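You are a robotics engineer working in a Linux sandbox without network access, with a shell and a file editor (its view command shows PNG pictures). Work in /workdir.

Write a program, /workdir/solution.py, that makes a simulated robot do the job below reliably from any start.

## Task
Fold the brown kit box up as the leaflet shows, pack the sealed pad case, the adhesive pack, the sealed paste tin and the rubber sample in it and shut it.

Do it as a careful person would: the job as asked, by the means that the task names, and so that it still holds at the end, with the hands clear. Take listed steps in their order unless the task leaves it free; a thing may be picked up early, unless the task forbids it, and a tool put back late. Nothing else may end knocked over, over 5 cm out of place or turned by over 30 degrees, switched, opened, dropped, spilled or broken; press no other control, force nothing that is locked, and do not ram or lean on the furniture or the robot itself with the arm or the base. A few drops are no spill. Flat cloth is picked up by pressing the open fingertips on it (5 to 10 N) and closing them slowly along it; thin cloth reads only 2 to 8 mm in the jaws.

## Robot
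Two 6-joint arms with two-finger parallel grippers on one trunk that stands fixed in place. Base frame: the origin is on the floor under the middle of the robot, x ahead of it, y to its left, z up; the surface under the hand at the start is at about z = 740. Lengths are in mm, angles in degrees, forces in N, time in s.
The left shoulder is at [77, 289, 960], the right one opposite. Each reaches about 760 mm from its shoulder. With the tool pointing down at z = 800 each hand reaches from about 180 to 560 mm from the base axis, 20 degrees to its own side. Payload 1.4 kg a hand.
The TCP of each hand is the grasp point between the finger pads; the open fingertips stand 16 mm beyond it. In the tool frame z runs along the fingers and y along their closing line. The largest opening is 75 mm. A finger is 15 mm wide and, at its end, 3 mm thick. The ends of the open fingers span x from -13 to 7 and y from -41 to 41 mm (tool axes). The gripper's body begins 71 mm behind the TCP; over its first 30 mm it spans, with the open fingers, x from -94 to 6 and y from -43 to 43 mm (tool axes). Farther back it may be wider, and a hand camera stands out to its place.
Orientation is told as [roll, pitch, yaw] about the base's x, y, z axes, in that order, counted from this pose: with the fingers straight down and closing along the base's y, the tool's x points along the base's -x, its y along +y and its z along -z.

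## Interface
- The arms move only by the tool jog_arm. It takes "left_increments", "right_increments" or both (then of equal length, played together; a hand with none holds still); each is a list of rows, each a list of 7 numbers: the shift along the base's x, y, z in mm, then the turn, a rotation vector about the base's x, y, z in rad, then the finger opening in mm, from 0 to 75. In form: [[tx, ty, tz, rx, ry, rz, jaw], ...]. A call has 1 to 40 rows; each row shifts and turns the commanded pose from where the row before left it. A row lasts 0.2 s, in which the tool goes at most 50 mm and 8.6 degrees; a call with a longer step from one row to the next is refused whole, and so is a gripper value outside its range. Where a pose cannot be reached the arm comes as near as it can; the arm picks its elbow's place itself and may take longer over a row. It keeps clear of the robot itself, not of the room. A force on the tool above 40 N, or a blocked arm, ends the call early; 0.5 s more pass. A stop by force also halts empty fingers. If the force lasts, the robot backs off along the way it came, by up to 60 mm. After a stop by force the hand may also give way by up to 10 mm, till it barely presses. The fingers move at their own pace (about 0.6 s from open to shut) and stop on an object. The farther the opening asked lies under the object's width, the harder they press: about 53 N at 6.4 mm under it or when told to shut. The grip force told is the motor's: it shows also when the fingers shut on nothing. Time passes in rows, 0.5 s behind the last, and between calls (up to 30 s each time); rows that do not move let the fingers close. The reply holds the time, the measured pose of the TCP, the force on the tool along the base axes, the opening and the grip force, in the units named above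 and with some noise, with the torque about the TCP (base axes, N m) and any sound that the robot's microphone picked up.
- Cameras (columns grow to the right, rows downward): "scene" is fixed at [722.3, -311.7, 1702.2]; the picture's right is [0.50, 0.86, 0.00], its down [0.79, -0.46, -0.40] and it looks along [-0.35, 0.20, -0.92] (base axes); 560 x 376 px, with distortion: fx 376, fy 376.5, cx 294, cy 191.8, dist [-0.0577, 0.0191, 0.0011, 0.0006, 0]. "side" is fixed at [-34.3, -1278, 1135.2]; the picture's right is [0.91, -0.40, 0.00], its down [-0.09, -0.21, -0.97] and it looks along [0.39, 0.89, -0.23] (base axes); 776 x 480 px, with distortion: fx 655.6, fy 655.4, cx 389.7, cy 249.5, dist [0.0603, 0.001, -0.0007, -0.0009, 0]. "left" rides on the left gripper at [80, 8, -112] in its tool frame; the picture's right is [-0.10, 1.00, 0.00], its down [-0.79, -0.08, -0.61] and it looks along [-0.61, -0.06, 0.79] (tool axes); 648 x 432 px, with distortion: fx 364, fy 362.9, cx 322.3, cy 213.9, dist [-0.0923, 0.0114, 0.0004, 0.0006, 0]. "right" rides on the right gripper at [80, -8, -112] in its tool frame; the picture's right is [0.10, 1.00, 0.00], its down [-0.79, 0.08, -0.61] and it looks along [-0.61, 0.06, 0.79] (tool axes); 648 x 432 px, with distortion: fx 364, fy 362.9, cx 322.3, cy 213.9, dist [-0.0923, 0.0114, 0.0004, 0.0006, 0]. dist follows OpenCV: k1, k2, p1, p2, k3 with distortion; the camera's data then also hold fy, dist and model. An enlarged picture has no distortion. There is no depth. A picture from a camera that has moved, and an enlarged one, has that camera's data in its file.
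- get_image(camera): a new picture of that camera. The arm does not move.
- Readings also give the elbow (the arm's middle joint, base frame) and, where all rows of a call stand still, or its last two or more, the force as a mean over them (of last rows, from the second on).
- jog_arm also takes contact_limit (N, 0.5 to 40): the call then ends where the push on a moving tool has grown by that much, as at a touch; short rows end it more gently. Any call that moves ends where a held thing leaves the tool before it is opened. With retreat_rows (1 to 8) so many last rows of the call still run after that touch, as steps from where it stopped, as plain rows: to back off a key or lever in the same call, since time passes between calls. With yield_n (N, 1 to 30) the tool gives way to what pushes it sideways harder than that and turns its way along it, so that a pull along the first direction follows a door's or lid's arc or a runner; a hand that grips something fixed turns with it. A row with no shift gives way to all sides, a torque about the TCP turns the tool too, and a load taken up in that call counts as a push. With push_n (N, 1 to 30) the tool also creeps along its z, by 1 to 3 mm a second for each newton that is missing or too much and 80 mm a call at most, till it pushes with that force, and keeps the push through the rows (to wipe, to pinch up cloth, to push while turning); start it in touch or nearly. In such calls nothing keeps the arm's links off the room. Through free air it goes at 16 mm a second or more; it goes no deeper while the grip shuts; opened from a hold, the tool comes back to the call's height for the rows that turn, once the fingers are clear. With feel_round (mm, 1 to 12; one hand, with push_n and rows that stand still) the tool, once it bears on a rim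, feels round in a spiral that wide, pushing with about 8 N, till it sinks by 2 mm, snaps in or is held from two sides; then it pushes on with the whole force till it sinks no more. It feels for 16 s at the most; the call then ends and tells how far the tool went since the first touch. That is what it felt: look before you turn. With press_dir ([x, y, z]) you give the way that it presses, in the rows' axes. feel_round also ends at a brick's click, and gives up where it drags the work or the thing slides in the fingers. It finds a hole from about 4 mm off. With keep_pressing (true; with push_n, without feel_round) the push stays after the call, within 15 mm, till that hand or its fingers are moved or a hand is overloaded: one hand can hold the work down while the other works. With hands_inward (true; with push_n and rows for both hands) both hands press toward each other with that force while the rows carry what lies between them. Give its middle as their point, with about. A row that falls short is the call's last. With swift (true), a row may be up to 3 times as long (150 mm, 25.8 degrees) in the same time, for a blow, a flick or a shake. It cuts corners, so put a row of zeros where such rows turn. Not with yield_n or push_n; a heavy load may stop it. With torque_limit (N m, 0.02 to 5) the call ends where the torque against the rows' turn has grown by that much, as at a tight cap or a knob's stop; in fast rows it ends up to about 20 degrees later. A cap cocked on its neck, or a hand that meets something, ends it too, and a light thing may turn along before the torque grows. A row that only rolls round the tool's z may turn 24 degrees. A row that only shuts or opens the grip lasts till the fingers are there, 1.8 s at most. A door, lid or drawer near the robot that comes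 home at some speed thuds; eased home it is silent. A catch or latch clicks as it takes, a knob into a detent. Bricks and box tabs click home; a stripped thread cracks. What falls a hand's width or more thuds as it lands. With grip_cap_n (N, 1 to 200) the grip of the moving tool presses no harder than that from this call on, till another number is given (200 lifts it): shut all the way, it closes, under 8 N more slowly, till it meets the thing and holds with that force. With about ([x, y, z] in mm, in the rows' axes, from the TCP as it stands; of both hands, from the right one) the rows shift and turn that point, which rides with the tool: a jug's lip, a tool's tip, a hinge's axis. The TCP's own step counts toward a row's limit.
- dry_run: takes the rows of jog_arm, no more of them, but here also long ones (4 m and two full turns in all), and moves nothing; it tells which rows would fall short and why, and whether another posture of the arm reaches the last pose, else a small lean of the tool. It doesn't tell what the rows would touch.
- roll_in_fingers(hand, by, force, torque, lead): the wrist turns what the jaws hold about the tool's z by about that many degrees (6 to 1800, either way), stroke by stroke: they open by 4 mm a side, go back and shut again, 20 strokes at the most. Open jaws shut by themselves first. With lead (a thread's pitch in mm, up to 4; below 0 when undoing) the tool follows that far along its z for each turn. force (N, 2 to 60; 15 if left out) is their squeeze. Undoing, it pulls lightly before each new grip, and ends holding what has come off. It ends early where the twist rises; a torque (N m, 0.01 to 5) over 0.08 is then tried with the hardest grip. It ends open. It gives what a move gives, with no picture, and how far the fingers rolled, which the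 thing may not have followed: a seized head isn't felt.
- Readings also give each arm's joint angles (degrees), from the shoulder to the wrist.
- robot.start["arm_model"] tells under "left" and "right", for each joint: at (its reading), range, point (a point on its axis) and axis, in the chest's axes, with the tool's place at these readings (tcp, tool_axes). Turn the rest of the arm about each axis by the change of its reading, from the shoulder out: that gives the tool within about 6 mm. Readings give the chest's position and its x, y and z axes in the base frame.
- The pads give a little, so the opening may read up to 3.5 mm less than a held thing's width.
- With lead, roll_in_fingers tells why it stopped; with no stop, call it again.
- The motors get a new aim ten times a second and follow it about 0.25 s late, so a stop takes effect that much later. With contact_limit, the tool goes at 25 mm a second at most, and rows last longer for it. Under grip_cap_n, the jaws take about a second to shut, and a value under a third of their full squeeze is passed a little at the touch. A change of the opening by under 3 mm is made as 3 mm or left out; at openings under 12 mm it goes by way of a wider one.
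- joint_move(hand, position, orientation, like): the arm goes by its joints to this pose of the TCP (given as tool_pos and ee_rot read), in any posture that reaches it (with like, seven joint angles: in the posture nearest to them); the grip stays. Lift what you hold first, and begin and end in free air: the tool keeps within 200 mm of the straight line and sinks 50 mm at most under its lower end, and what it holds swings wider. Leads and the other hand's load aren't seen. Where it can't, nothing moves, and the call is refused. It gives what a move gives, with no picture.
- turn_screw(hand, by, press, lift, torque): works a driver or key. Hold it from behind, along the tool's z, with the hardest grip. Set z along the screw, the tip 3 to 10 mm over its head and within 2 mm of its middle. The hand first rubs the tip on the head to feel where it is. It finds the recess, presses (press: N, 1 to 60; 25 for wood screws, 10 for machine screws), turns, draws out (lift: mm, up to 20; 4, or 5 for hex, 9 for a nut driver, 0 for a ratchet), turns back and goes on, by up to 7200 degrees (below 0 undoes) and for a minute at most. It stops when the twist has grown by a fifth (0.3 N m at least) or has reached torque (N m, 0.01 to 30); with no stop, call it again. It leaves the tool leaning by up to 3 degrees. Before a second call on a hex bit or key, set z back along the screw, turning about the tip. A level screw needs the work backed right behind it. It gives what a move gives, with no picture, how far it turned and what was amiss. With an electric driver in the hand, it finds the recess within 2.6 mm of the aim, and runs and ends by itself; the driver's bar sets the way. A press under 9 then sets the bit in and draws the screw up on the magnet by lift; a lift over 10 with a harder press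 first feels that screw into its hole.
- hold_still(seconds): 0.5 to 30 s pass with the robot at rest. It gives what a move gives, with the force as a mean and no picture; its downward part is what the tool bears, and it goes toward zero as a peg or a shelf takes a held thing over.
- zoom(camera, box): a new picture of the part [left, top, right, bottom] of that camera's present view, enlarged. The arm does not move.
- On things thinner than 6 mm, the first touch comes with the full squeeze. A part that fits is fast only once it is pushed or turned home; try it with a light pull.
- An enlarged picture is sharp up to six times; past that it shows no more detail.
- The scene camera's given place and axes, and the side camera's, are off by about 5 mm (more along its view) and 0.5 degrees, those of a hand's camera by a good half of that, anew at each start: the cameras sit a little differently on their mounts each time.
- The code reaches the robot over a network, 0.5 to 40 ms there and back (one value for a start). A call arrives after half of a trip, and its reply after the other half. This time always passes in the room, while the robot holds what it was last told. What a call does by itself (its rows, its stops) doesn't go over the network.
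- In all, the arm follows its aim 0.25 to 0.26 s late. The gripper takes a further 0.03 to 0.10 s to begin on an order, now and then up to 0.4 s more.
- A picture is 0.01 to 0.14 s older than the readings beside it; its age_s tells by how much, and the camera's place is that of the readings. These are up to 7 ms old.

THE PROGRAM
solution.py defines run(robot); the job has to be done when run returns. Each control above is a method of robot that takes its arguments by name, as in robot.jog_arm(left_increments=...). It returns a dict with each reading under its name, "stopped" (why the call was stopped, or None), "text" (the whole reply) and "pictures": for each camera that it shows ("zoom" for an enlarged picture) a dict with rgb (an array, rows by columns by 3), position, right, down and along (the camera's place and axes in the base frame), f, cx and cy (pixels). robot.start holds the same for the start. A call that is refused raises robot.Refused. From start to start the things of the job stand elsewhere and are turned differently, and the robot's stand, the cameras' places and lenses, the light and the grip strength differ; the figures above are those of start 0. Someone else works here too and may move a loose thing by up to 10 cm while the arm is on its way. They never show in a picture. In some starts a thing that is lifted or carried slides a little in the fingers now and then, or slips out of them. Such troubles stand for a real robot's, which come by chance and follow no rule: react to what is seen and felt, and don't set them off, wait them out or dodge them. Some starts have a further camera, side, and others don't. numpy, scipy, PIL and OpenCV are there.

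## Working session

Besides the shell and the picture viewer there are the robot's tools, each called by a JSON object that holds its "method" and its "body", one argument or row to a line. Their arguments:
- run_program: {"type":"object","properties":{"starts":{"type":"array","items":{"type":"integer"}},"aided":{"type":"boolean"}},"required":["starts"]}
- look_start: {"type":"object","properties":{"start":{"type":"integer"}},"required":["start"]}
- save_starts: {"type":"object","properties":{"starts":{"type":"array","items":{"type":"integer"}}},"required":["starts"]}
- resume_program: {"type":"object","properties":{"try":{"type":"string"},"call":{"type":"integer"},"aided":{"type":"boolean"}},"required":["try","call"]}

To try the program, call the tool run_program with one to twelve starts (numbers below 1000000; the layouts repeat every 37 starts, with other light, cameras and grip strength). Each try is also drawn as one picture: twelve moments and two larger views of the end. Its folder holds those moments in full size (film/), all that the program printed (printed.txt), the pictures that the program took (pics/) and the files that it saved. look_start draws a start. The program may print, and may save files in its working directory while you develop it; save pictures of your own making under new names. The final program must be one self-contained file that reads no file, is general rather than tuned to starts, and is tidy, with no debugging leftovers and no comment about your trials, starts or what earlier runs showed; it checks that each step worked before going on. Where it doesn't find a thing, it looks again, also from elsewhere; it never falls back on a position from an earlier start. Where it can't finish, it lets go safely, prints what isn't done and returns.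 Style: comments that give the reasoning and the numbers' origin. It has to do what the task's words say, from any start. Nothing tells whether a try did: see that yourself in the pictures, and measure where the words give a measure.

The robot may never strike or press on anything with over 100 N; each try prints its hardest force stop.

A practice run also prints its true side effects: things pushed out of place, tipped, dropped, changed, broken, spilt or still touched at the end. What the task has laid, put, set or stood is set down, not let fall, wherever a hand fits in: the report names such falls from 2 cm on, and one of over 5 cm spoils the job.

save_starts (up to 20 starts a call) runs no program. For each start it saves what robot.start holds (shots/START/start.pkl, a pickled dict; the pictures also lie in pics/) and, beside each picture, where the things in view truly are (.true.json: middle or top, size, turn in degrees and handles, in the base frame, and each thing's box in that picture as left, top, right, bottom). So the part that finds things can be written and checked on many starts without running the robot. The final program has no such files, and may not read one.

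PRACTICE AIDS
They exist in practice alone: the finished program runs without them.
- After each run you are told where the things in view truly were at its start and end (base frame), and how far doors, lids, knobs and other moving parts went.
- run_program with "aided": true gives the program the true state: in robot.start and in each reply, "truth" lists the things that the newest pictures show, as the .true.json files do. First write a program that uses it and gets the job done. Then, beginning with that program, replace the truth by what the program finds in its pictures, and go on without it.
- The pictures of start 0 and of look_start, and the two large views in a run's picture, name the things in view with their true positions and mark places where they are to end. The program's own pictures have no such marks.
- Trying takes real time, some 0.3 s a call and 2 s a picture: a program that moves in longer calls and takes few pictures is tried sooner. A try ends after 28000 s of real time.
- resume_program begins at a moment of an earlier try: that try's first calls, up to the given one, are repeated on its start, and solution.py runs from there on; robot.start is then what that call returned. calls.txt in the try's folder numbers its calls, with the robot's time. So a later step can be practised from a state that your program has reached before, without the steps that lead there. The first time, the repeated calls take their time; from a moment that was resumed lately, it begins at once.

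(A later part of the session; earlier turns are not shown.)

{"method": "run_program", "body": {
  "starts": [115,120,123,125,126,130,131,134,135,137,138,139],
  "aided": true
}}

```text
start 115: the program ran to its end; ended at 1746 s after 913 calls; force stops 0; side effects: none; picture: runs/106_start115/film.png
truly, at the start (base frame, mm): brown kit box middle [342.0, -186.0, 741.0], turned -172.0 degrees; sealed pad case middle [298.0, 89.0, 749.0], turned -176.0 degrees; brown kit box inside top [342.0, -188.0, 743.0], turned -172.0 degrees; adhesive pack middle [560.0, 117.0, 750.0], turned -146.0 degrees; sealed paste tin middle [388.0, 95.0, 749.0], turned -46.0 degrees; rubber sample middle [506.0, 6.0, 749.0], turned -172.0 degrees; brown kit box back wall middle [359.0, -298.0, 741.0], turned to -0.0 degrees (shut 90.0, open 0.0); brown kit box right side middle [225.0, -203.0, 741.0], turned to 0.0 degrees (shut 90.0, open 0.0); brown kit box right back ear middle [242.0, -315.0, 741.0], turned to 0.0 degrees (shut 90.0, open 0.0); brown kit box left side middle [459.0, -169.0, 741.0], turned to 0.0 degrees (shut 90.0, open 0.0); brown kit box front wall middle [325.0, -74.0, 741.0], turned to -0.0 degrees (shut 90.0, open 0.0); brown kit box inner wall middle [316.0, -15.0, 741.0], turned to -0.0 degrees (shut 90.0, open 0.0); brown kit box left back ear middle [475.0, -280.0, 741.0], turned to 0.0 degrees (shut 90.0, open 0.0); brown kit box wall top middle [321.0, -44.0, 741.0], turned to -0.0 degrees (shut 90.0, open 0.0); brown kit box right front ear middle [209.0, -92.0, 741.0], turned to -0.0 degrees (shut 90.0, open 0.0); brown kit box left front ear middle [442.0, -57.0, 741.0], turned to -0.0 degrees (shut 90.0, open 0.0)
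truly, at the end (base frame, mm): brown kit box middle [329.0, -110.0, 741.0], turned -180.0 degrees; sealed pad case middle [368.0, -149.0, 752.0], turned -134.0 degrees; brown kit box inside top [329.0, -112.0, 743.0], turned -180.0 degrees; adhesive pack middle [286.0, -147.0, 753.0], turned 90.0 degrees; sealed paste tin middle [362.0, -75.0, 752.0], turned -34.0 degrees; rubber sample middle [284.0, -81.0, 752.0], turned 102.0 degrees; bored stopper middle [330.0, -618.0, 762.0], turned -90.0 degrees; ageing tube middle [415.0, -618.0, 803.0], turned -90.0 degrees; bored stopper middle [330.0, -688.0, 762.0], turned -90.0 degrees; ageing tube middle [415.0, -688.0, 803.0], turned -90.0 degrees; tube board middle [370.0, -688.0, 759.0], turned -90.0 degrees; bored stopper middle [330.0, -758.0, 762.0], turned -90.0 degrees; ageing tube middle [415.0, -758.0, 803.0], turned -90.0 degrees; brown kit box right back ear middle [267.0, -193.0, 768.0], turned to 91.6 degrees (shut 90.0, open 0.0); brown kit box back wall middle [330.0, -198.0, 768.0], turned to 87.9 degrees (shut 90.0, open 0.0); brown kit box wall top middle [328.0, -27.0, 795.0], turned to 89.0 degrees (shut 90.0, open 0.0)
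truly, parts that move: brown kit box back wall turns from 90 (shut) to 0 (open) degrees: -0 at the start, -2.1 to 90.5 on the way, 87.9 at the end; brown kit box right side turns from 90 (shut) to 0 (open) degrees: 0 at the start, 0 to 129.1 on the way, 89.7 at the end; brown kit box right back ear turns from 90 (shut) to 0 (open) degrees: 0 at the start, -0.3 to 165.2 on the way, 91.6 at the end; brown kit box left side turns from 90 (shut) to 0 (open) degrees: 0 at the start, 0 to 146.5 on the way, 90 at the end; brown kit box front wall turns from 90 (shut) to 0 (open) degrees: -0 at the start, -0.2 to 90.5 on the way, 89.5 at the end; brown kit box inner wall turns from 90 (shut) to 0 (open) degrees: -0 at the start, -0.1 to 109.7 on the way, 90.2 at the end; brown kit box left back ear turns from 90 (shut) to 0 (open) degrees: 0 at the start, -24.2 to 162.8 on the way, 91.6 at the end; brown kit box wall top turns from 90 (shut) to 0 (open) degrees: -0 at the start, -0 to 98.5 on the way, 89 at the end
DONE front=90 top=89 inner=90 back=88 lid=94 flap=86 near=90 nfe=90 nbe=92 nw=94 far=90 ffe=90 fbe=92 fw=99

start 120: the program ran to its end; ended at 1688 s after 842 calls; force stops 0; side effects: none; picture: runs/106_start120/film.png
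truly, at the start (base frame, mm): brown kit box middle [427.0, -192.0, 741.0], turned -167.0 degrees; sealed pad case middle [510.0, 47.0, 749.0], turned -4.0 degrees; brown kit box inside top [427.0, -193.0, 743.0], turned -167.0 degrees; adhesive pack middle [635.0, 62.0, 750.0], turned 16.0 degrees; sealed paste tin middle [424.0, 122.0, 749.0], turned -58.0 degrees; rubber sample middle [369.0, 49.0, 749.0], turned 111.0 degrees; brown kit box right side middle [312.0, -218.0, 741.0], turned to 0.0 degrees (shut 90.0, open 0.0); brown kit box right front ear middle [287.0, -109.0, 741.0], turned to -0.0 degrees (shut 90.0, open 0.0); brown kit box front wall middle [401.0, -81.0, 741.0], turned to -0.0 degrees (shut 90.0, open 0.0); brown kit box inner wall middle [388.0, -23.0, 741.0], turned to -0.0 degrees (shut 90.0, open 0.0); brown kit box wall top middle [395.0, -52.0, 741.0], turned to -0.0 degrees (shut 90.0, open 0.0); brown kit box right back ear middle [337.0, -328.0, 741.0], turned to 0.0 degrees (shut 90.0, open 0.0); brown kit box back wall middle [452.0, -302.0, 741.0], turned to -0.0 degrees (shut 90.0, open 0.0); brown kit box left side middle [542.0, -165.0, 741.0], turned to 0.0 degrees (shut 90.0, open 0.0); brown kit box left front ear middle [516.0, -55.0, 741.0], turned to -0.0 degrees (shut 90.0, open 0.0); brown kit box left back ear middle [567.0, -275.0, 741.0], turned to 0.0 degrees (shut 90.0, open 0.0)
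truly, at the end (base frame, mm): brown kit box middle [355.0, -110.0, 741.0], turned 179.0 degrees; sealed pad case middle [391.0, -76.0, 752.0], turned -90.0 degrees; brown kit box inside top [355.0, -111.0, 743.0], turned 179.0 degrees; adhesive pack middle [313.0, -75.0, 753.0], turned -88.0 degrees; sealed paste tin middle [392.0, -145.0, 752.0], turned -78.0 degrees; rubber sample middle [314.0, -143.0, 752.0], turned 83.0 degrees; bored stopper middle [430.0, -619.0, 762.0], turned -90.0 degrees; bored stopper middle [430.0, -689.0, 762.0], turned -90.0 degrees; ageing tube middle [515.0, -619.0, 803.0], turned -90.0 degrees; bored stopper middle [430.0, -759.0, 762.0], turned -90.0 degrees; ageing tube middle [515.0, -689.0, 803.0], turned -90.0 degrees; tube board middle [470.0, -689.0, 759.0], turned -90.0 degrees; brown kit box right back ear middle [292.0, -193.0, 768.0], turned to 89.5 degrees (shut 90.0, open 0.0); brown kit box back wall middle [354.0, -197.0, 768.0], turned to 87.8 degrees (shut 90.0, open 0.0); ageing tube middle [515.0, -759.0, 803.0], turned -90.0 degrees; brown kit box wall top middle [356.0, -26.0, 795.0], turned to 88.9 degrees (shut 90.0, open 0.0)
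truly, parts that move: brown kit box right side turns from 90 (shut) to 0 (open) degrees: 0 at the start, 0 to 122.4 on the way, 89.9 at the end; brown kit box right front ear turns from 90 (shut) to 0 (open) degrees: -0 at the start, -0.8 to 149 on the way, 89.6 at the end; brown kit box front wall turns from 90 (shut) to 0 (open) degrees: -0 at the start, -0.7 to 90.5 on the way, 89.5 at the end; brown kit box inner wall turns from 90 (shut) to 0 (open) degrees: -0 at the start, -0 to 110.1 on the way, 90.3 at the end; brown kit box wall top turns from 90 (shut) to 0 (open) degrees: -0 at the start, -0 to 98.6 on the way, 88.9 at the end; brown kit box right back ear turns from 90 (shut) to 0 (open) degrees: 0 at the start, 0 to 166.3 on the way, 89.5 at the end; brown kit box back wall turns from 90 (shut) to 0 (open) degrees: -0 at the start, -2.2 to 90.5 on the way, 87.8 at the end; brown kit box left side turns from 90 (shut) to 0 (open) degrees: 0 at the start, 0 to 148.9 on the way, 89.6 at the end
DONE front=90 top=89 inner=90 back=88 lid=94 flap=85 near=90 nfe=90 nbe=90 nw=98 far=90 ffe=90 fbe=90 fw=88

start 123: the program ran to its end; ended at 1521 s after 826 calls; force stops 3, the hardest at 40 N; side effects: none; picture: runs/106_start123/film.png
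truly, at the start (base frame, mm): brown kit box middle [446.0, -69.0, 741.0], turned -176.0 degrees; sealed pad case middle [529.0, 179.0, 749.0], turned -23.0 degrees; brown kit box inside top [446.0, -71.0, 743.0], turned -176.0 degrees; adhesive pack middle [509.0, 275.0, 750.0], turned 19.0 degrees; sealed paste tin middle [419.0, 253.0, 749.0], turned -60.0 degrees; rubber sample middle [367.0, 172.0, 749.0], turned 27.0 degrees; brown kit box right side middle [328.0, -78.0, 741.0], turned to 0.0 degrees (shut 90.0, open 0.0); brown kit box right back ear middle [337.0, -191.0, 741.0], turned to 0.0 degrees (shut 90.0, open 0.0); brown kit box right front ear middle [320.0, 34.0, 741.0], turned to -0.0 degrees (shut 90.0, open 0.0); brown kit box back wall middle [455.0, -182.0, 741.0], turned to -0.0 degrees (shut 90.0, open 0.0); brown kit box front wall middle [438.0, 43.0, 741.0], turned to -0.0 degrees (shut 90.0, open 0.0); brown kit box wall top middle [435.0, 73.0, 741.0], turned to -0.0 degrees (shut 90.0, open 0.0); brown kit box inner wall middle [433.0, 103.0, 741.0], turned to -0.0 degrees (shut 90.0, open 0.0); brown kit box right lid wing middle [356.0, -302.0, 741.0], turned to 0.0 degrees (shut 90.0, open 0.0); brown kit box left side middle [564.0, -61.0, 741.0], turned to 0.0 degrees (shut 90.0, open 0.0); brown kit box lid middle [463.0, -290.0, 741.0], turned to 0.0 degrees (shut 90.0, open 0.0)
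truly, at the end (base frame, mm): brown kit box middle [407.0, -31.0, 741.0], turned 179.0 degrees; sealed pad case middle [443.0, -65.0, 752.0], turned -91.0 degrees; brown kit box inside top [407.0, -33.0, 743.0], turned 179.0 degrees; adhesive pack middle [365.0, -68.0, 753.0], turned -1.0 degrees; sealed paste tin middle [446.0, 6.0, 752.0], turned -143.0 degrees; rubber sample middle [362.0, 3.0, 752.0], turned 28.0 degrees; bored stopper middle [430.0, -538.0, 762.0], turned -90.0 degrees; bored stopper middle [430.0, -468.0, 762.0], turned -90.0 degrees; bored stopper middle [430.0, -608.0, 762.0], turned -90.0 degrees; ageing tube middle [515.0, -538.0, 803.0], turned -90.0 degrees; ageing tube middle [515.0, -468.0, 803.0], turned -90.0 degrees; tube board middle [470.0, -538.0, 759.0], turned -90.0 degrees; ageing tube middle [515.0, -608.0, 803.0], turned -90.0 degrees; brown kit box right front ear middle [346.0, 54.0, 768.0], turned to 89.6 degrees (shut 90.0, open 0.0); brown kit box wall top middle [409.0, 53.0, 795.0], turned to 88.6 degrees (shut 90.0, open 0.0); brown kit box front wall middle [409.0, 56.0, 768.0], turned to 89.5 degrees (shut 90.0, open 0.0)
truly, parts that move: brown kit box right side turns from 90 (shut) to 0 (open) degrees: 0 at the start, 0 to 116.3 on the way, 89.4 at the end; brown kit box right back ear turns from 90 (shut) to 0 (open) degrees: 0 at the start, -0.8 to 164.2 on the way, 93.7 at the end; brown kit box right front ear turns from 90 (shut) to 0 (open) degrees: -0 at the start, -0 to 150.7 on the way, 89.6 at the end; brown kit box back wall turns from 90 (shut) to 0 (open) degrees: -0 at the start, -2.2 to 90.6 on the way, 88.1 at the end; brown kit box front wall turns from 90 (shut) to 0 (open) degrees: -0 at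 the start, -0.7 to 90.5 on the way, 89.5 at the end; brown kit box wall top turns from 90 (shut) to 0 (open) degrees: -0 at the start, -0.1 to 96.7 on the way, 88.6 at the end; brown kit box inner wall turns from 90 (shut) to 0 (open) degrees: -0 at the start, -1.4 to 110 on the way, 90.6 at the end; brown kit box right lid wing turns from 90 (shut) to 0 (open) degrees: 0 at the start, 0 to 165.1 on the way, 98.4 at the end
DONE front=90 top=89 inner=91 back=88 lid=93 flap=87 near=89 nfe=90 nbe=94 nw=98 far=89 ffe=90 fbe=93 fw=98

start 125: the program ran to its end; ended at 1626 s after 839 calls; force stops 0; side effects: none; picture: runs/106_start125/film.png
truly, at the start (base frame, mm): brown kit box middle [442.0, -72.0, 741.0], turned 171.0 degrees; sealed pad case middle [504.0, 173.0, 749.0], turned -11.0 degrees; brown kit box inside top [441.0, -74.0, 743.0], turned 171.0 degrees; adhesive pack middle [633.0, 221.0, 750.0], turned 64.0 degrees; sealed paste tin middle [424.0, 191.0, 749.0], turned -102.0 degrees; rubber sample middle [347.0, 202.0, 749.0], turned -113.0 degrees; brown kit box right side middle [325.0, -54.0, 741.0], turned to -0.0 degrees (shut 90.0, open 0.0); brown kit box right back ear middle [307.0, -165.0, 741.0], turned to 0.0 degrees (shut 90.0, open 0.0); brown kit box right front ear middle [343.0, 57.0, 741.0], turned to -0.0 degrees (shut 90.0, open 0.0); brown kit box back wall middle [424.0, -184.0, 741.0], turned to -0.0 degrees (shut 90.0, open 0.0); brown kit box front wall middle [459.0, 40.0, 741.0], turned to -0.0 degrees (shut 90.0, open 0.0); brown kit box right lid wing middle [300.0, -278.0, 741.0], turned to 0.0 degrees (shut 90.0, open 0.0); brown kit box wall top middle [464.0, 69.0, 741.0], turned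 to -0.0 degrees (shut 90.0, open 0.0); brown kit box inner wall middle [469.0, 98.0, 741.0], turned to -0.0 degrees (shut 90.0, open 0.0); brown kit box lid middle [407.0, -291.0, 741.0], turned to 0.0 degrees (shut 90.0, open 0.0); brown kit box left side middle [558.0, -91.0, 741.0], turned to 0.0 degrees (shut 90.0, open 0.0)
truly, at the end (base frame, mm): brown kit box middle [470.0, -43.0, 741.0], turned 159.0 degrees; sealed pad case middle [416.0, -61.0, 752.0], turned -111.0 degrees; brown kit box inside top [469.0, -45.0, 743.0], turned 159.0 degrees; adhesive pack middle [451.0, -2.0, 753.0], turned -20.0 degrees; sealed paste tin middle [512.0, -24.0, 752.0], turned -107.0 degrees; rubber sample middle [487.0, -90.0, 752.0], turned -131.0 degrees; bored stopper middle [430.0, -518.0, 762.0], turned -90.0 degrees; bored stopper middle [430.0, -588.0, 762.0], turned -90.0 degrees; bored stopper middle [430.0, -658.0, 762.0], turned -90.0 degrees; ageing tube middle [515.0, -518.0, 803.0], turned -90.0 degrees; ageing tube middle [515.0, -588.0, 803.0], turned -90.0 degrees; tube board middle [470.0, -588.0, 759.0], turned -90.0 degrees; ageing tube middle [515.0, -658.0, 803.0], turned -90.0 degrees; brown kit box right front ear middle [442.0, 57.0, 768.0], turned to 89.6 degrees (shut 90.0, open 0.0); brown kit box wall top middle [501.0, 34.0, 795.0], turned to 88.6 degrees (shut 90.0, open 0.0); brown kit box right side middle [385.0, -10.0, 768.0], turned to 89.6 degrees (shut 90.0, open 0.0)
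truly, parts that move: brown kit box right side turns from 90 (shut) to 0 (open) degrees: -0 at the start, -0 to 122.7 on the way, 89.6 at the end; brown kit box right back ear turns from 90 (shut) to 0 (open) degrees: 0 at the start, -1.4 to 165.7 on the way, 89.5 at the end; brown kit box right front ear turns from 90 (shut) to 0 (open) degrees: -0 at the start, -0 to 149.5 on the way, 89.6 at the end; brown kit box back wall turns from 90 (shut) to 0 (open) degrees: -0 at the start, -2.2 to 90.6 on the way, 87.8 at the end; brown kit box front wall turns from 90 (shut) to 0 (open) degrees: -0 at the start, -1 to 90.5 on the way, 89.5 at the end; brown kit box right lid wing turns from 90 (shut) to 0 (open) degrees: 0 at the start, 0 to 163.1 on the way, 95.1 at the end; brown kit box wall top turns from 90 (shut) to 0 (open) degrees: -0 at the start, -0 to 98.4 on the way, 88.6 at the end; brown kit box inner wall turns from 90 (shut) to 0 (open) degrees: -0 at the start, -0.7 to 110.4 on the way, 90.6 at the end
DONE front=90 top=89 inner=91 back=88 lid=94 flap=85 near=90 nfe=90 nbe=90 nw=95 far=90 ffe=90 fbe=90 fw=94

start 126: the program ran to its end; ended at 1430 s after 769 calls; force stops 0; side effects: none; picture: runs/106_start126/film.png
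truly, at the start (base frame, mm): brown kit box middle [440.0, -104.0, 741.0], turned -165.0 degrees; sealed pad case middle [519.0, 195.0, 749.0], turned -69.0 degrees; brown kit box inside top [441.0, -105.0, 743.0], turned -165.0 degrees; adhesive pack middle [595.0, 146.0, 750.0], turned -108.0 degrees; sealed paste tin middle [388.0, 151.0, 749.0], turned -37.0 degrees; rubber sample middle [346.0, 225.0, 749.0], turned 179.0 degrees; brown kit box right side middle [326.0, -135.0, 741.0], turned to 0.0 degrees (shut 90.0, open 0.0); brown kit box right front ear middle [296.0, -26.0, 741.0], turned to -0.0 degrees (shut 90.0, open 0.0); brown kit box front wall middle [410.0, 6.0, 741.0], turned to -0.0 degrees (shut 90.0, open 0.0); brown kit box wall top middle [402.0, 34.0, 741.0], turned to -0.0 degrees (shut 90.0, open 0.0); brown kit box right back ear middle [356.0, -243.0, 741.0], turned to 0.0 degrees (shut 90.0, open 0.0); brown kit box inner wall middle [394.0, 63.0, 741.0], turned to -0.0 degrees (shut 90.0, open 0.0); brown kit box back wall middle [470.0, -213.0, 741.0], turned to -0.0 degrees (shut 90.0, open 0.0); brown kit box left side middle [554.0, -72.0, 741.0], turned to 0.0 degrees (shut 90.0, open 0.0); brown kit box left front ear middle [524.0, 36.0, 741.0], turned to -0.0 degrees (shut 90.0, open 0.0); brown kit box right lid wing middle [396.0, -349.0, 741.0], turned to 0.0 degrees (shut 90.0, open 0.0)
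truly, at the end (base frame, mm): brown kit box middle [428.0, -47.0, 741.0], turned 155.0 degrees; sealed pad case middle [375.0, -64.0, 752.0], turned -115.0 degrees; brown kit box inside top [427.0, -49.0, 743.0], turned 155.0 degrees; adhesive pack middle [475.0, -34.0, 753.0], turned -25.0 degrees; sealed paste tin middle [402.0, 0.0, 752.0], turned -25.0 degrees; rubber sample middle [448.0, -102.0, 752.0], turned 153.0 degrees; bored stopper middle [430.0, -518.0, 762.0], turned -90.0 degrees; bored stopper middle [430.0, -588.0, 762.0], turned -90.0 degrees; bored stopper middle [430.0, -658.0, 762.0], turned -90.0 degrees; ageing tube middle [515.0, -518.0, 803.0], turned -90.0 degrees; ageing tube middle [515.0, -588.0, 803.0], turned -90.0 degrees; tube board middle [470.0, -588.0, 759.0], turned -90.0 degrees; ageing tube middle [515.0, -658.0, 803.0], turned -90.0 degrees; brown kit box right front ear middle [407.0, 55.0, 768.0], turned to 89.6 degrees (shut 90.0, open 0.0); brown kit box wall top middle [464.0, 29.0, 795.0], turned to 87.9 degrees (shut 90.0, open 0.0); brown kit box right side middle [345.0, -8.0, 768.0], turned to 89.7 degrees (shut 90.0, open 0.0)
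truly, parts that move: brown kit box right side turns from 90 (shut) to 0 (open) degrees: 0 at the start, 0 to 109.9 on the way, 89.7 at the end; brown kit box right front ear turns from 90 (shut) to 0 (open) degrees: -0 at the start, -0 to 150.7 on the way, 89.6 at the end; brown kit box front wall turns from 90 (shut) to 0 (open) degrees: -0 at the start, -0.2 to 90.6 on the way, 89.5 at the end; brown kit box wall top turns from 90 (shut) to 0 (open) degrees: -0 at the start, -0.1 to 96.4 on the way, 87.9 at the end; brown kit box right back ear turns from 90 (shut) to 0 (open) degrees: 0 at the start, -0.6 to 164.5 on the way, 89.7 at the end; brown kit box inner wall turns from 90 (shut) to 0 (open) degrees: -0 at the start, -1.4 to 110.1 on the way, 91.3 at the end; brown kit box back wall turns from 90 (shut) to 0 (open) degrees: -0 at the start, -2.3 to 90.5 on the way, 87.8 at the end; brown kit box left side turns from 90 (shut) to 0 (open) degrees: 0 at the start, 0 to 147.9 on the way, 89.7 at the end
DONE front=90 top=88 inner=91 back=88 lid=94 flap=85 near=90 nfe=90 nbe=90 nw=96 far=90 ffe=90 fbe=90 fw=96

start 130: the program ran to its end; ended at 1697 s after 915 calls; force stops 0; side effects: none; picture: runs/106_start130/film.png
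truly, at the start (base frame, mm): brown kit box middle [460.0, -237.0, 741.0], turned 150.0 degrees; sealed pad case middle [405.0, -2.0, 749.0], turned -73.0 degrees; brown kit box inside top [459.0, -239.0, 743.0], turned 150.0 degrees; adhesive pack middle [502.0, 68.0, 750.0], turned 128.0 degrees; sealed paste tin middle [411.0, 107.0, 749.0], turned 39.0 degrees; rubber sample middle [654.0, 72.0, 749.0], turned -179.0 degrees; brown kit box right side middle [357.0, -178.0, 741.0], turned to 0.0 degrees (shut 90.0, open 0.0); brown kit box right back ear middle [301.0, -275.0, 741.0], turned to 0.0 degrees (shut 90.0, open 0.0); brown kit box right front ear middle [414.0, -81.0, 741.0], turned to -0.0 degrees (shut 90.0, open 0.0); brown kit box back wall middle [402.0, -335.0, 741.0], turned to -0.0 degrees (shut 90.0, open 0.0); brown kit box front wall middle [517.0, -139.0, 741.0], turned to -0.0 degrees (shut 90.0, open 0.0); brown kit box right lid wing middle [253.0, -377.0, 741.0], turned to 0.0 degrees (shut 90.0, open 0.0); brown kit box wall top middle [532.0, -114.0, 741.0], turned to -0.0 degrees (shut 90.0, open 0.0); brown kit box lid middle [348.0, -428.0, 741.0], turned to -0.0 degrees (shut 90.0, open 0.0); brown kit box inner wall middle [547.0, -88.0, 741.0], turned to -0.0 degrees (shut 90.0, open 0.0); brown kit box left side middle [562.0, -297.0, 741.0], turned to -0.0 degrees (shut 90.0, open 0.0)
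truly, at the end (base frame, mm): brown kit box middle [387.0, -89.0, 741.0], turned -178.0 degrees; sealed pad case middle [426.0, -134.0, 752.0], turned -87.0 degrees; brown kit box inside top [387.0, -91.0, 743.0], turned -178.0 degrees; adhesive pack middle [350.0, -128.0, 753.0], turned 25.0 degrees; sealed paste tin middle [341.0, -52.0, 752.0], turned 2.0 degrees; rubber sample middle [424.0, -50.0, 752.0], turned 114.0 degrees; bored stopper middle [474.0, -636.0, 762.0], turned -97.0 degrees; bored stopper middle [466.0, -706.0, 762.0], turned -97.0 degrees; ageing tube middle [559.0, -646.0, 803.0], turned -97.0 degrees; bored stopper middle [457.0, -775.0, 762.0], turned -97.0 degrees; brown kit box wall top middle [383.0, -6.0, 795.0], turned to 90.3 degrees (shut 90.0, open 0.0); brown kit box right front ear middle [321.0, -8.0, 768.0], turned to 89.6 degrees (shut 90.0, open 0.0); brown kit box front wall middle [383.0, -2.0, 768.0], turned to 89.5 degrees (shut 90.0, open 0.0); brown kit box inner wall middle [383.0, -9.0, 768.0], turned to 88.9 degrees (shut 90.0, open 0.0); tube board middle [506.0, -711.0, 759.0], turned -97.0 degrees; ageing tube middle [551.0, -716.0, 803.0], turned -97.0 degrees
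truly, parts that move: brown kit box right side turns from 90 (shut) to 0 (open) degrees: 0 at the start, 0 to 128 on the way, 89.6 at the end; brown kit box right back ear turns from 90 (shut) to 0 (open) degrees: 0 at the start, -1.2 to 165.4 on the way, 90 at the end; brown kit box right front ear turns from 90 (shut) to 0 (open) degrees: -0 at the start, -5.4 to 147.1 on the way, 89.6 at the end; brown kit box back wall turns from 90 (shut) to 0 (open) degrees: -0 at the start, -2.4 to 90.5 on the way, 87.8 at the end; brown kit box front wall turns from 90 (shut) to 0 (open) degrees: -0 at the start, -0.3 to 90.5 on the way, 89.5 at the end; brown kit box right lid wing turns from 90 (shut) to 0 (open) degrees: 0 at the start, 0 to 164.9 on the way, 98.1 at the end; brown kit box wall top turns from 90 (shut) to 0 (open) degrees: -0 at the start, -0 to 98.4 on the way, 90.3 at the end; brown kit box lid turns from 90 (shut) to 0 (open) degrees: -0 at the start, -2.1 to 94.3 on the way, 94.3 at the end
DONE front=90 top=90 inner=89 back=88 lid=94 flap=86 near=90 nfe=90 nbe=90 nw=98 far=90 ffe=90 fbe=90 fw=93

start 131: the program ran to its end; ended at 1723 s after 902 calls; force stops 2, the hardest at 40 N; side effects: none; picture: runs/106_start131/film.png
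truly, at the start (base frame, mm): brown kit box middle [418.0, -260.0, 741.0], turned 171.0 degrees; sealed pad case middle [560.0, 0.0, 749.0], turned 103.0 degrees; brown kit box inside top [418.0, -262.0, 743.0], turned 171.0 degrees; adhesive pack middle [324.0, 24.0, 750.0], turned 93.0 degrees; sealed paste tin middle [463.0, -14.0, 749.0], turned 110.0 degrees; rubber sample middle [420.0, 76.0, 749.0], turned -45.0 degrees; brown kit box right front ear middle [319.0, -130.0, 741.0], turned to -0.0 degrees (shut 90.0, open 0.0); brown kit box right side middle [301.0, -242.0, 741.0], turned to 0.0 degrees (shut 90.0, open 0.0); brown kit box front wall middle [436.0, -148.0, 741.0], turned to -0.0 degrees (shut 90.0, open 0.0); brown kit box wall top middle [441.0, -119.0, 741.0], turned to -0.0 degrees (shut 90.0, open 0.0); brown kit box inner wall middle [446.0, -90.0, 741.0], turned to -0.0 degrees (shut 90.0, open 0.0); brown kit box right back ear middle [284.0, -353.0, 741.0], turned to 0.0 degrees (shut 90.0, open 0.0); brown kit box back wall middle [400.0, -372.0, 741.0], turned to -0.0 degrees (shut 90.0, open 0.0); brown kit box left front ear middle [553.0, -168.0, 741.0], turned to -0.0 degrees (shut 90.0, open 0.0); brown kit box left side middle [535.0, -279.0, 741.0], turned to 0.0 degrees (shut 90.0, open 0.0); brown kit box right lid wing middle [276.0, -465.0, 741.0], turned to 0.0 degrees (shut 90.0, open 0.0)
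truly, at the end (base frame, mm): brown kit box middle [335.0, -111.0, 741.0], turned 180.0 degrees; sealed pad case middle [292.0, -79.0, 752.0], turned 90.0 degrees; brown kit box inside top [335.0, -113.0, 743.0], turned 180.0 degrees; adhesive pack middle [369.0, -151.0, 753.0], turned 1.0 degrees; sealed paste tin middle [293.0, -147.0, 752.0], turned 80.0 degrees; rubber sample middle [372.0, -79.0, 752.0], turned -58.0 degrees; bored stopper middle [380.0, -668.0, 762.0], turned -90.0 degrees; ageing tube middle [465.0, -668.0, 803.0], turned -90.0 degrees; bored stopper middle [380.0, -738.0, 762.0], turned -90.0 degrees; ageing tube middle [465.0, -738.0, 803.0], turned -90.0 degrees; tube board middle [420.0, -738.0, 759.0], turned -90.0 degrees; bored stopper middle [380.0, -808.0, 762.0], turned -90.0 degrees; brown kit box right back ear middle [272.0, -193.0, 768.0], turned to 91.3 degrees (shut 90.0, open 0.0); brown kit box back wall middle [335.0, -198.0, 768.0], turned to 87.9 degrees (shut 90.0, open 0.0); ageing tube middle [465.0, -808.0, 803.0], turned -90.0 degrees; brown kit box wall top middle [335.0, -27.0, 795.0], turned to 88.3 degrees (shut 90.0, open 0.0)
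truly, parts that move: brown kit box right front ear turns from 90 (shut) to 0 (open) degrees: -0 at the start, -11.4 to 148.6 on the way, 89.6 at the end; brown kit box right side turns from 90 (shut) to 0 (open) degrees: 0 at the start, 0 to 118.5 on the way, 89.6 at the end; brown kit box front wall turns from 90 (shut) to 0 (open) degrees: -0 at the start, -0.2 to 90.5 on the way, 89.5 at the end; brown kit box wall top turns from 90 (shut) to 0 (open) degrees: -0 at the start, -0.1 to 98.4 on the way, 88.3 at the end; brown kit box inner wall turns from 90 (shut) to 0 (open) degrees: -0 at the start, -0.1 to 109.1 on the way, 91 at the end; brown kit box right back ear turns from 90 (shut) to 0 (open) degrees: 0 at the start, -1.4 to 165.7 on the way, 91.3 at the end; brown kit box back wall turns from 90 (shut) to 0 (open) degrees: -0 at the start, -2.4 to 90.5 on the way, 87.9 at the end; brown kit box left front ear turns from 90 (shut) to 0 (open) degrees: -0 at the start, -29.6 to 149.2 on the way, 89.6 at the end
DONE front=90 top=88 inner=91 back=88 lid=94 flap=86 near=90 nfe=90 nbe=91 nw=96 far=90 ffe=90 fbe=91 fw=98

start 134: the program ran to its end; ended at 930 s after 376 calls; force stops 0; side effects: kit box right side is still touched; picture: runs/106_start134/film.png
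truly, at the start (base frame, mm): brown kit box middle [490.0, -192.0, 741.0], turned -178.0 degrees; sealed pad case middle [528.0, 65.0, 749.0], turned -178.0 degrees; brown kit box inside top [490.0, -194.0, 743.0], turned -178.0 degrees; adhesive pack middle [661.0, 81.0, 750.0], turned 33.0 degrees; sealed paste tin middle [648.0, 171.0, 749.0], turned 44.0 degrees; rubber sample middle [438.0, 61.0, 749.0], turned -13.0 degrees; brown kit box right front ear middle [368.0, -85.0, 741.0], turned to -0.0 degrees (shut 90.0, open 0.0); brown kit box inner wall middle [484.0, -20.0, 741.0], turned to -0.0 degrees (shut 90.0, open 0.0); brown kit box right side middle [372.0, -197.0, 741.0], turned to 0.0 degrees (shut 90.0, open 0.0); brown kit box wall top middle [485.0, -49.0, 741.0], turned to -0.0 degrees (shut 90.0, open 0.0); brown kit box front wall middle [486.0, -79.0, 741.0], turned to -0.0 degrees (shut 90.0, open 0.0); brown kit box right back ear middle [377.0, -309.0, 741.0], turned to 0.0 degrees (shut 90.0, open 0.0); brown kit box left front ear middle [604.0, -76.0, 741.0], turned to -0.0 degrees (shut 90.0, open 0.0); brown kit box back wall middle [495.0, -306.0, 741.0], turned to -0.0 degrees (shut 90.0, open 0.0); brown kit box right lid wing middle [391.0, -421.0, 741.0], turned to 0.0 degrees (shut 90.0, open 0.0)
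truly, at the end (base frame, mm): brown kit box middle [178.0, -200.0, 114.0], turned 81.0 degrees; sealed pad case middle [528.0, 65.0, 749.0], turned -178.0 degrees; brown kit box inside top [180.0, -199.0, 112.0], turned 81.0 degrees; adhesive pack middle [661.0, 81.0, 750.0], turned 33.0 degrees; sealed paste tin middle [648.0, 171.0, 749.0], turned 44.0 degrees; rubber sample middle [478.0, 140.0, 749.0], turned -3.0 degrees; bored stopper middle [478.0, -620.0, 762.0], turned -90.0 degrees; bored stopper middle [479.0, -690.0, 762.0], turned -90.0 degrees; ageing tube middle [563.0, -619.0, 803.0], turned -89.0 degrees; bored stopper middle [480.0, -760.0, 762.0], turned -89.0 degrees; ageing tube middle [564.0, -689.0, 803.0], turned -89.0 degrees; tube board middle [519.0, -690.0, 759.0], turned -89.0 degrees; ageing tube middle [565.0, -759.0, 803.0], turned -89.0 degrees
truly, parts that move: brown kit box right front ear turns from 90 (shut) to 0 (open) degrees: -0 at the start, -3.3 to 19 on the way, 16.8 at the end; brown kit box inner wall turns from 90 (shut) to 0 (open) degrees: -0 at the start, -2.1 to 12.8 on the way, -2.1 at the end; brown kit box right side turns from 90 (shut) to 0 (open) degrees: 0 at the start, 0 to 116.8 on the way, 67.4 at the end; brown kit box wall top turns from 90 (shut) to 0 (open) degrees: -0 at the start, -0.1 to 36.6 on the way, 8.9 at the end; brown kit box front wall turns from 90 (shut) to 0 (open) degrees: -0 at the start, -5 to 1.9 on the way, -4.1 at the end; brown kit box right back ear turns from 90 (shut) to 0 (open) degrees: 0 at the start, 0 to 166.5 on the way, 93.1 at the end; brown kit box left front ear turns from 90 (shut) to 0 (open) degrees: -0 at the start, -31.4 to -0 on the way, -13.2 at the end;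 brown kit box back wall turns from 90 (shut) to 0 (open) degrees: -0 at the start, -3.4 to 0.9 on the way, -1.8 at the end
STOP fold the ears in the box is not to be seen

start 135: the program ran to its end; ended at 1442 s after 762 calls; force stops 0; side effects: none; picture: runs/106_start135/film.png
truly, at the start (base frame, mm): brown kit box middle [401.0, -66.0, 741.0], turned 164.0 degrees; sealed pad case middle [557.0, 274.0, 749.0], turned -110.0 degrees; brown kit box inside top [401.0, -68.0, 743.0], turned 164.0 degrees; adhesive pack middle [378.0, 232.0, 750.0], turned 109.0 degrees; sealed paste tin middle [305.0, 242.0, 749.0], turned 9.0 degrees; rubber sample middle [476.0, 182.0, 749.0], turned -118.0 degrees; brown kit box right side middle [287.0, -34.0, 741.0], turned to 0.0 degrees (shut 90.0, open 0.0); brown kit box right front ear middle [318.0, 74.0, 741.0], turned to -0.0 degrees (shut 90.0, open 0.0); brown kit box right back ear middle [257.0, -143.0, 741.0], turned to 0.0 degrees (shut 90.0, open 0.0); brown kit box front wall middle [432.0, 43.0, 741.0], turned to -0.0 degrees (shut 90.0, open 0.0); brown kit box back wall middle [371.0, -175.0, 741.0], turned to -0.0 degrees (shut 90.0, open 0.0); brown kit box wall top middle [440.0, 72.0, 741.0], turned to -0.0 degrees (shut 90.0, open 0.0); brown kit box inner wall middle [448.0, 100.0, 741.0], turned to -0.0 degrees (shut 90.0, open 0.0); brown kit box right lid wing middle [237.0, -254.0, 741.0], turned to 0.0 degrees (shut 90.0, open 0.0); brown kit box left side middle [515.0, -98.0, 741.0], turned to 0.0 degrees (shut 90.0, open 0.0); brown kit box lid middle [341.0, -279.0, 741.0], turned to 0.0 degrees (shut 90.0, open 0.0)
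truly, at the end (base frame, mm): brown kit box middle [372.0, 29.0, 741.0], turned -179.0 degrees; sealed pad case middle [414.0, -9.0, 752.0], turned -135.0 degrees; brown kit box inside top [372.0, 27.0, 743.0], turned -179.0 degrees; adhesive pack middle [331.0, -4.0, 753.0], turned -179.0 degrees; sealed paste tin middle [408.0, 71.0, 752.0], turned -38.0 degrees; rubber sample middle [331.0, 61.0, 752.0], turned -147.0 degrees; bored stopper middle [380.0, -538.0, 762.0], turned -90.0 degrees; bored stopper middle [380.0, -468.0, 762.0], turned -90.0 degrees; bored stopper middle [380.0, -608.0, 762.0], turned -90.0 degrees; ageing tube middle [465.0, -538.0, 803.0], turned -90.0 degrees; ageing tube middle [465.0, -468.0, 803.0], turned -90.0 degrees; tube board middle [420.0, -538.0, 759.0], turned -90.0 degrees; ageing tube middle [465.0, -608.0, 803.0], turned -90.0 degrees; brown kit box wall top middle [371.0, 113.0, 795.0], turned to 90.2 degrees (shut 90.0, open 0.0); brown kit box right front ear middle [309.0, 112.0, 768.0], turned to 89.6 degrees (shut 90.0, open 0.0); brown kit box front wall middle [371.0, 116.0, 768.0], turned to 89.5 degrees (shut 90.0, open 0.0)
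truly, parts that move: brown kit box right side turns from 90 (shut) to 0 (open) degrees: 0 at the start, 0 to 119.8 on the way, 89.4 at the end; brown kit box right front ear turns from 90 (shut) to 0 (open) degrees: -0 at the start, -0 to 149.9 on the way, 89.6 at the end; brown kit box right back ear turns from 90 (shut) to 0 (open) degrees: 0 at the start, 0 to 165.7 on the way, 90.9 at the end; brown kit box front wall turns from 90 (shut) to 0 (open) degrees: -0 at the start, -0.4 to 90.5 on the way, 89.5 at the end; brown kit box back wall turns from 90 (shut) to 0 (open) degrees: -0 at the start, -2.3 to 90.6 on the way, 87.8 at the end; brown kit box wall top turns from 90 (shut) to 0 (open) degrees: -0 at the start, -0 to 98.3 on the way, 90.2 at the end; brown kit box inner wall turns from 90 (shut) to 0 (open) degrees: -0 at the start, -1.4 to 105.6 on the way, 89 at the end; brown kit box right lid wing turns from 90 (shut) to 0 (open) degrees: 0 at the start, 0 to 163.6 on the way, 97.3 at the end
DONE front=90 top=90 inner=89 back=88 lid=93 flap=87 near=89 nfe=90 nbe=91 nw=97 far=89 ffe=90 fbe=91 fw=98

start 137: the program ran to its end; ended at 1485 s after 793 calls; force stops 0; side effects: none; picture: runs/106_start137/film.png
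truly, at the start (base frame, mm): brown kit box middle [443.0, -145.0, 741.0], turned 174.0 degrees; sealed pad case middle [429.0, 115.0, 749.0], turned 80.0 degrees; brown kit box inside top [443.0, -146.0, 743.0], turned 174.0 degrees; adhesive pack middle [618.0, 131.0, 750.0], turned -28.0 degrees; sealed paste tin middle [523.0, 97.0, 749.0], turned 95.0 degrees; rubber sample middle [287.0, 146.0, 749.0], turned -153.0 degrees; brown kit box right side middle [326.0, -131.0, 741.0], turned to 0.0 degrees (shut 90.0, open 0.0); brown kit box right back ear middle [313.0, -243.0, 741.0], turned to 0.0 degrees (shut 90.0, open 0.0); brown kit box right front ear middle [338.0, -20.0, 741.0], turned to -0.0 degrees (shut 90.0, open 0.0); brown kit box back wall middle [430.0, -257.0, 741.0], turned to -0.0 degrees (shut 90.0, open 0.0); brown kit box front wall middle [456.0, -32.0, 741.0], turned to -0.0 degrees (shut 90.0, open 0.0); brown kit box wall top middle [459.0, -2.0, 741.0], turned to -0.0 degrees (shut 90.0, open 0.0); brown kit box right lid wing middle [311.0, -356.0, 741.0], turned to 0.0 degrees (shut 90.0, open 0.0); brown kit box inner wall middle [462.0, 27.0, 741.0], turned to -0.0 degrees (shut 90.0, open 0.0); brown kit box lid middle [418.0, -365.0, 741.0], turned to 0.0 degrees (shut 90.0, open 0.0); brown kit box left side middle [560.0, -158.0, 741.0], turned to 0.0 degrees (shut 90.0, open 0.0)
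truly, at the end (base frame, mm): brown kit box middle [318.0, -90.0, 741.0], turned 179.0 degrees; sealed pad case middle [276.0, -126.0, 752.0], turned 90.0 degrees; brown kit box inside top [318.0, -92.0, 743.0], turned 179.0 degrees; adhesive pack middle [358.0, -61.0, 753.0], turned -90.0 degrees; sealed paste tin middle [276.0, -54.0, 752.0], turned 49.0 degrees; rubber sample middle [352.0, -130.0, 752.0], turned -180.0 degrees; bored stopper middle [380.0, -568.0, 762.0], turned -90.0 degrees; bored stopper middle [380.0, -638.0, 762.0], turned -90.0 degrees; ageing tube middle [465.0, -568.0, 803.0], turned -90.0 degrees; bored stopper middle [380.0, -708.0, 762.0], turned -90.0 degrees; ageing tube middle [465.0, -638.0, 803.0], turned -90.0 degrees; tube board middle [420.0, -638.0, 759.0], turned -90.0 degrees; ageing tube middle [465.0, -708.0, 803.0], turned -90.0 degrees; brown kit box wall top middle [319.0, -7.0, 795.0], turned to 89.3 degrees (shut 90.0, open 0.0); brown kit box right front ear middle [257.0, -6.0, 768.0], turned to 89.6 degrees (shut 90.0, open 0.0); brown kit box front wall middle [319.0, -3.0, 768.0], turned to 89.5 degrees (shut 90.0, open 0.0)
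truly, parts that move: brown kit box right side turns from 90 (shut) to 0 (open) degrees: 0 at the start, 0 to 129.1 on the way, 89.4 at the end; brown kit box right back ear turns from 90 (shut) to 0 (open) degrees: 0 at the start, -0.3 to 165.7 on the way, 89.9 at the end; brown kit box right front ear turns from 90 (shut) to 0 (open) degrees: -0 at the start, -0 to 151.4 on the way, 89.6 at the end; brown kit box back wall turns from 90 (shut) to 0 (open) degrees: -0 at the start, -1.6 to 90.5 on the way, 87.7 at the end; brown kit box front wall turns from 90 (shut) to 0 (open) degrees: -0 at the start, -0.2 to 90.5 on the way, 89.5 at the end; brown kit box wall top turns from 90 (shut) to 0 (open) degrees: -0 at the start, -0.1 to 98.5 on the way, 89.3 at the end; brown kit box right lid wing turns from 90 (shut) to 0 (open) degrees: 0 at the start, 0 to 161.2 on the way, 94.9 at the end; brown kit box inner wall turns from 90 (shut) to 0 (open) degrees: -0 at the start, -0.1 to 110.6 on the way, 90 at the end
DONE front=90 top=89 inner=90 back=88 lid=93 flap=87 near=89 nfe=90 nbe=90 nw=95 far=89 ffe=90 fbe=90 fw=92

start 138: the program ran to its end; ended at 809 s after 317 calls; force stops 1, the hardest at 40 N; side effects: none; picture: runs/106_start138/film.png
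truly, at the start (base frame, mm): brown kit box middle [498.0, -229.0, 741.0], turned 156.0 degrees; sealed pad case middle [506.0, 41.0, 749.0], turned -11.0 degrees; brown kit box inside top [497.0, -231.0, 743.0], turned 156.0 degrees; adhesive pack middle [625.0, 90.0, 750.0], turned -74.0 degrees; sealed paste tin middle [421.0, 51.0, 749.0], turned -6.0 degrees; rubber sample middle [390.0, 137.0, 749.0], turned 82.0 degrees; brown kit box right side middle [390.0, -181.0, 741.0], turned to 0.0 degrees (shut 90.0, open 0.0); brown kit box right back ear middle [345.0, -284.0, 741.0], turned to 0.0 degrees (shut 90.0, open 0.0); brown kit box right front ear middle [436.0, -79.0, 741.0], turned to -0.0 degrees (shut 90.0, open 0.0); brown kit box back wall middle [452.0, -333.0, 741.0], turned to -0.0 degrees (shut 90.0, open 0.0); brown kit box front wall middle [544.0, -126.0, 741.0], turned to -0.0 degrees (shut 90.0, open 0.0); brown kit box right lid wing middle [308.0, -391.0, 741.0], turned to 0.0 degrees (shut 90.0, open 0.0); brown kit box wall top middle [556.0, -99.0, 741.0], turned to -0.0 degrees (shut 90.0, open 0.0); brown kit box inner wall middle [568.0, -72.0, 741.0], turned to -0.0 degrees (shut 90.0, open 0.0); brown kit box lid middle [408.0, -432.0, 741.0], turned to -0.0 degrees (shut 90.0, open 0.0); brown kit box left side middle [606.0, -277.0, 741.0], turned to 0.0 degrees (shut 90.0, open 0.0)
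truly, at the end (base frame, mm): brown kit box middle [-179.0, -285.0, 84.0], turned 80.0 degrees; sealed pad case middle [506.0, 41.0, 749.0], turned -11.0 degrees; brown kit box inside top [-177.0, -285.0, 83.0], turned 80.0 degrees; adhesive pack middle [625.0, 90.0, 750.0], turned -74.0 degrees; sealed paste tin middle [421.0, 51.0, 749.0], turned -6.0 degrees; rubber sample middle [390.0, 137.0, 749.0], turned 82.0 degrees; bored stopper middle [519.0, -632.0, 762.0], turned -97.0 degrees; bored stopper middle [511.0, -701.0, 762.0], turned -97.0 degrees; bored stopper middle [502.0, -770.0, 762.0], turned -97.0 degrees; ageing tube middle [604.0, -642.0, 803.0], turned -97.0 degrees; tube board middle [551.0, -707.0, 759.0], turned -97.0 degrees; ageing tube middle [596.0, -712.0, 803.0], turned -97.0 degrees
truly, parts that move: brown kit box right side turns from 90 (shut) to 0 (open) degrees: 0 at the start, 0 to 109.5 on the way, 56.7 at the end; brown kit box right back ear turns from 90 (shut) to 0 (open) degrees: 0 at the start, -2.8 to 165.3 on the way, 90 at the end; brown kit box right front ear turns from 90 (shut) to 0 (open) degrees: -0 at the start, -10.2 to 1.8 on the way, -0.9 at the end; brown kit box back wall turns from 90 (shut) to 0 (open) degrees: -0 at the start, -3.9 to 1.6 on the way, -1.7 at the end; brown kit box front wall turns from 90 (shut) to 0 (open) degrees: -0 at the start, -9.2 to 2.5 on the way, -4.4 at the end; brown kit box right lid wing turns from 90 (shut) to 0 (open) degrees: 0 at the start, 0 to 0 on the way, -0 at the end; brown kit box wall top turns from 90 (shut) to 0 (open) degrees: -0 at the start, -0 to 38.3 on the way, 11.7 at the end; brown kit box inner wall turns from 90 (shut) to 0 (open) degrees: -0 at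 the start, -2 to 14.9 on the way, -1.3 at the end
STOP fold the ears in the box is not to be seen

start 139: the program ran to its end; ended at 1943 s after 910 calls; force stops 3, the hardest at 40 N; side effects: none; picture: runs/106_start139/film.png
truly, at the start (base frame, mm): brown kit box middle [410.0, -86.0, 741.0], turned -175.0 degrees; sealed pad case middle [635.0, 190.0, 749.0], turned -23.0 degrees; brown kit box inside top [410.0, -88.0, 743.0], turned -175.0 degrees; adhesive pack middle [467.0, 186.0, 750.0], turned -124.0 degrees; sealed paste tin middle [330.0, 158.0, 749.0], turned -53.0 degrees; rubber sample middle [335.0, 227.0, 749.0], turned 5.0 degrees; brown kit box right side middle [292.0, -95.0, 741.0], turned to 0.0 degrees (shut 90.0, open 0.0); brown kit box right front ear middle [283.0, 17.0, 741.0], turned to -0.0 degrees (shut 90.0, open 0.0); brown kit box front wall middle [401.0, 27.0, 741.0], turned to -0.0 degrees (shut 90.0, open 0.0); brown kit box right back ear middle [301.0, -207.0, 741.0], turned to 0.0 degrees (shut 90.0, open 0.0); brown kit box wall top middle [399.0, 57.0, 741.0], turned to -0.0 degrees (shut 90.0, open 0.0); brown kit box inner wall middle [396.0, 86.0, 741.0], turned to -0.0 degrees (shut 90.0, open 0.0); brown kit box back wall middle [419.0, -199.0, 741.0], turned to -0.0 degrees (shut 90.0, open 0.0); brown kit box left side middle [528.0, -77.0, 741.0], turned to 0.0 degrees (shut 90.0, open 0.0); brown kit box left front ear middle [519.0, 36.0, 741.0], turned to -0.0 degrees (shut 90.0, open 0.0); brown kit box right lid wing middle [320.0, -318.0, 741.0], turned to 0.0 degrees (shut 90.0, open 0.0)
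truly, at the end (base frame, mm): brown kit box middle [455.0, -168.0, 741.0], turned 175.0 degrees; sealed pad case middle [408.0, -194.0, 752.0], turned -37.0 degrees; brown kit box inside top [455.0, -170.0, 743.0], turned 175.0 degrees; adhesive pack middle [495.0, -134.0, 753.0], turned 85.0 degrees; sealed paste tin middle [489.0, -204.0, 752.0], turned -52.0 degrees; rubber sample middle [414.0, -128.0, 752.0], turned -84.0 degrees; bored stopper middle [380.0, -518.0, 762.0], turned -90.0 degrees; bored stopper middle [380.0, -588.0, 762.0], turned -90.0 degrees; bored stopper middle [380.0, -658.0, 762.0], turned -90.0 degrees; ageing tube middle [465.0, -518.0, 803.0], turned -90.0 degrees; ageing tube middle [465.0, -588.0, 803.0], turned -90.0 degrees; tube board middle [420.0, -588.0, 759.0], turned -90.0 degrees; ageing tube middle [465.0, -658.0, 803.0], turned -90.0 degrees; brown kit box right back ear middle [385.0, -246.0, 768.0], turned to 89.3 degrees (shut 90.0, open 0.0); brown kit box back wall middle [447.0, -256.0, 768.0], turned to 86.3 degrees (shut 90.0, open 0.0); brown kit box right lid wing middle [371.0, -163.0, 797.0], turned to 98.1 degrees (shut 90.0, open 0.0)
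truly, parts that move: brown kit box right side turns from 90 (shut) to 0 (open) degrees: 0 at the start, 0 to 116.7 on the way, 89.1 at the end; brown kit box right front ear turns from 90 (shut) to 0 (open) degrees: -0 at the start, -0 to 151.1 on the way, 89.6 at the end; brown kit box front wall turns from 90 (shut) to 0 (open) degrees: -0 at the start, -0.2 to 90.5 on the way, 89.4 at the end; brown kit box right back ear turns from 90 (shut) to 0 (open) degrees: 0 at the start, 0 to 166.6 on the way, 89.3 at the end; brown kit box wall top turns from 90 (shut) to 0 (open) degrees: -0 at the start, -0 to 98.1 on the way, 88.6 at the end; brown kit box inner wall turns from 90 (shut) to 0 (open) degrees: -0 at the start, -1.4 to 109 on the way, 90.6 at the end; brown kit box back wall turns from 90 (shut) to 0 (open) degrees: -0 at the start, -2.2 to 90.5 on the way, 86.3 at the end; brown kit box left side turns from 90 (shut) to 0 (open) degrees: 0 at the start, 0 to 147.8 on the way, 89.1 at the end
STOP shut the lid no room for the hands (lid)
```

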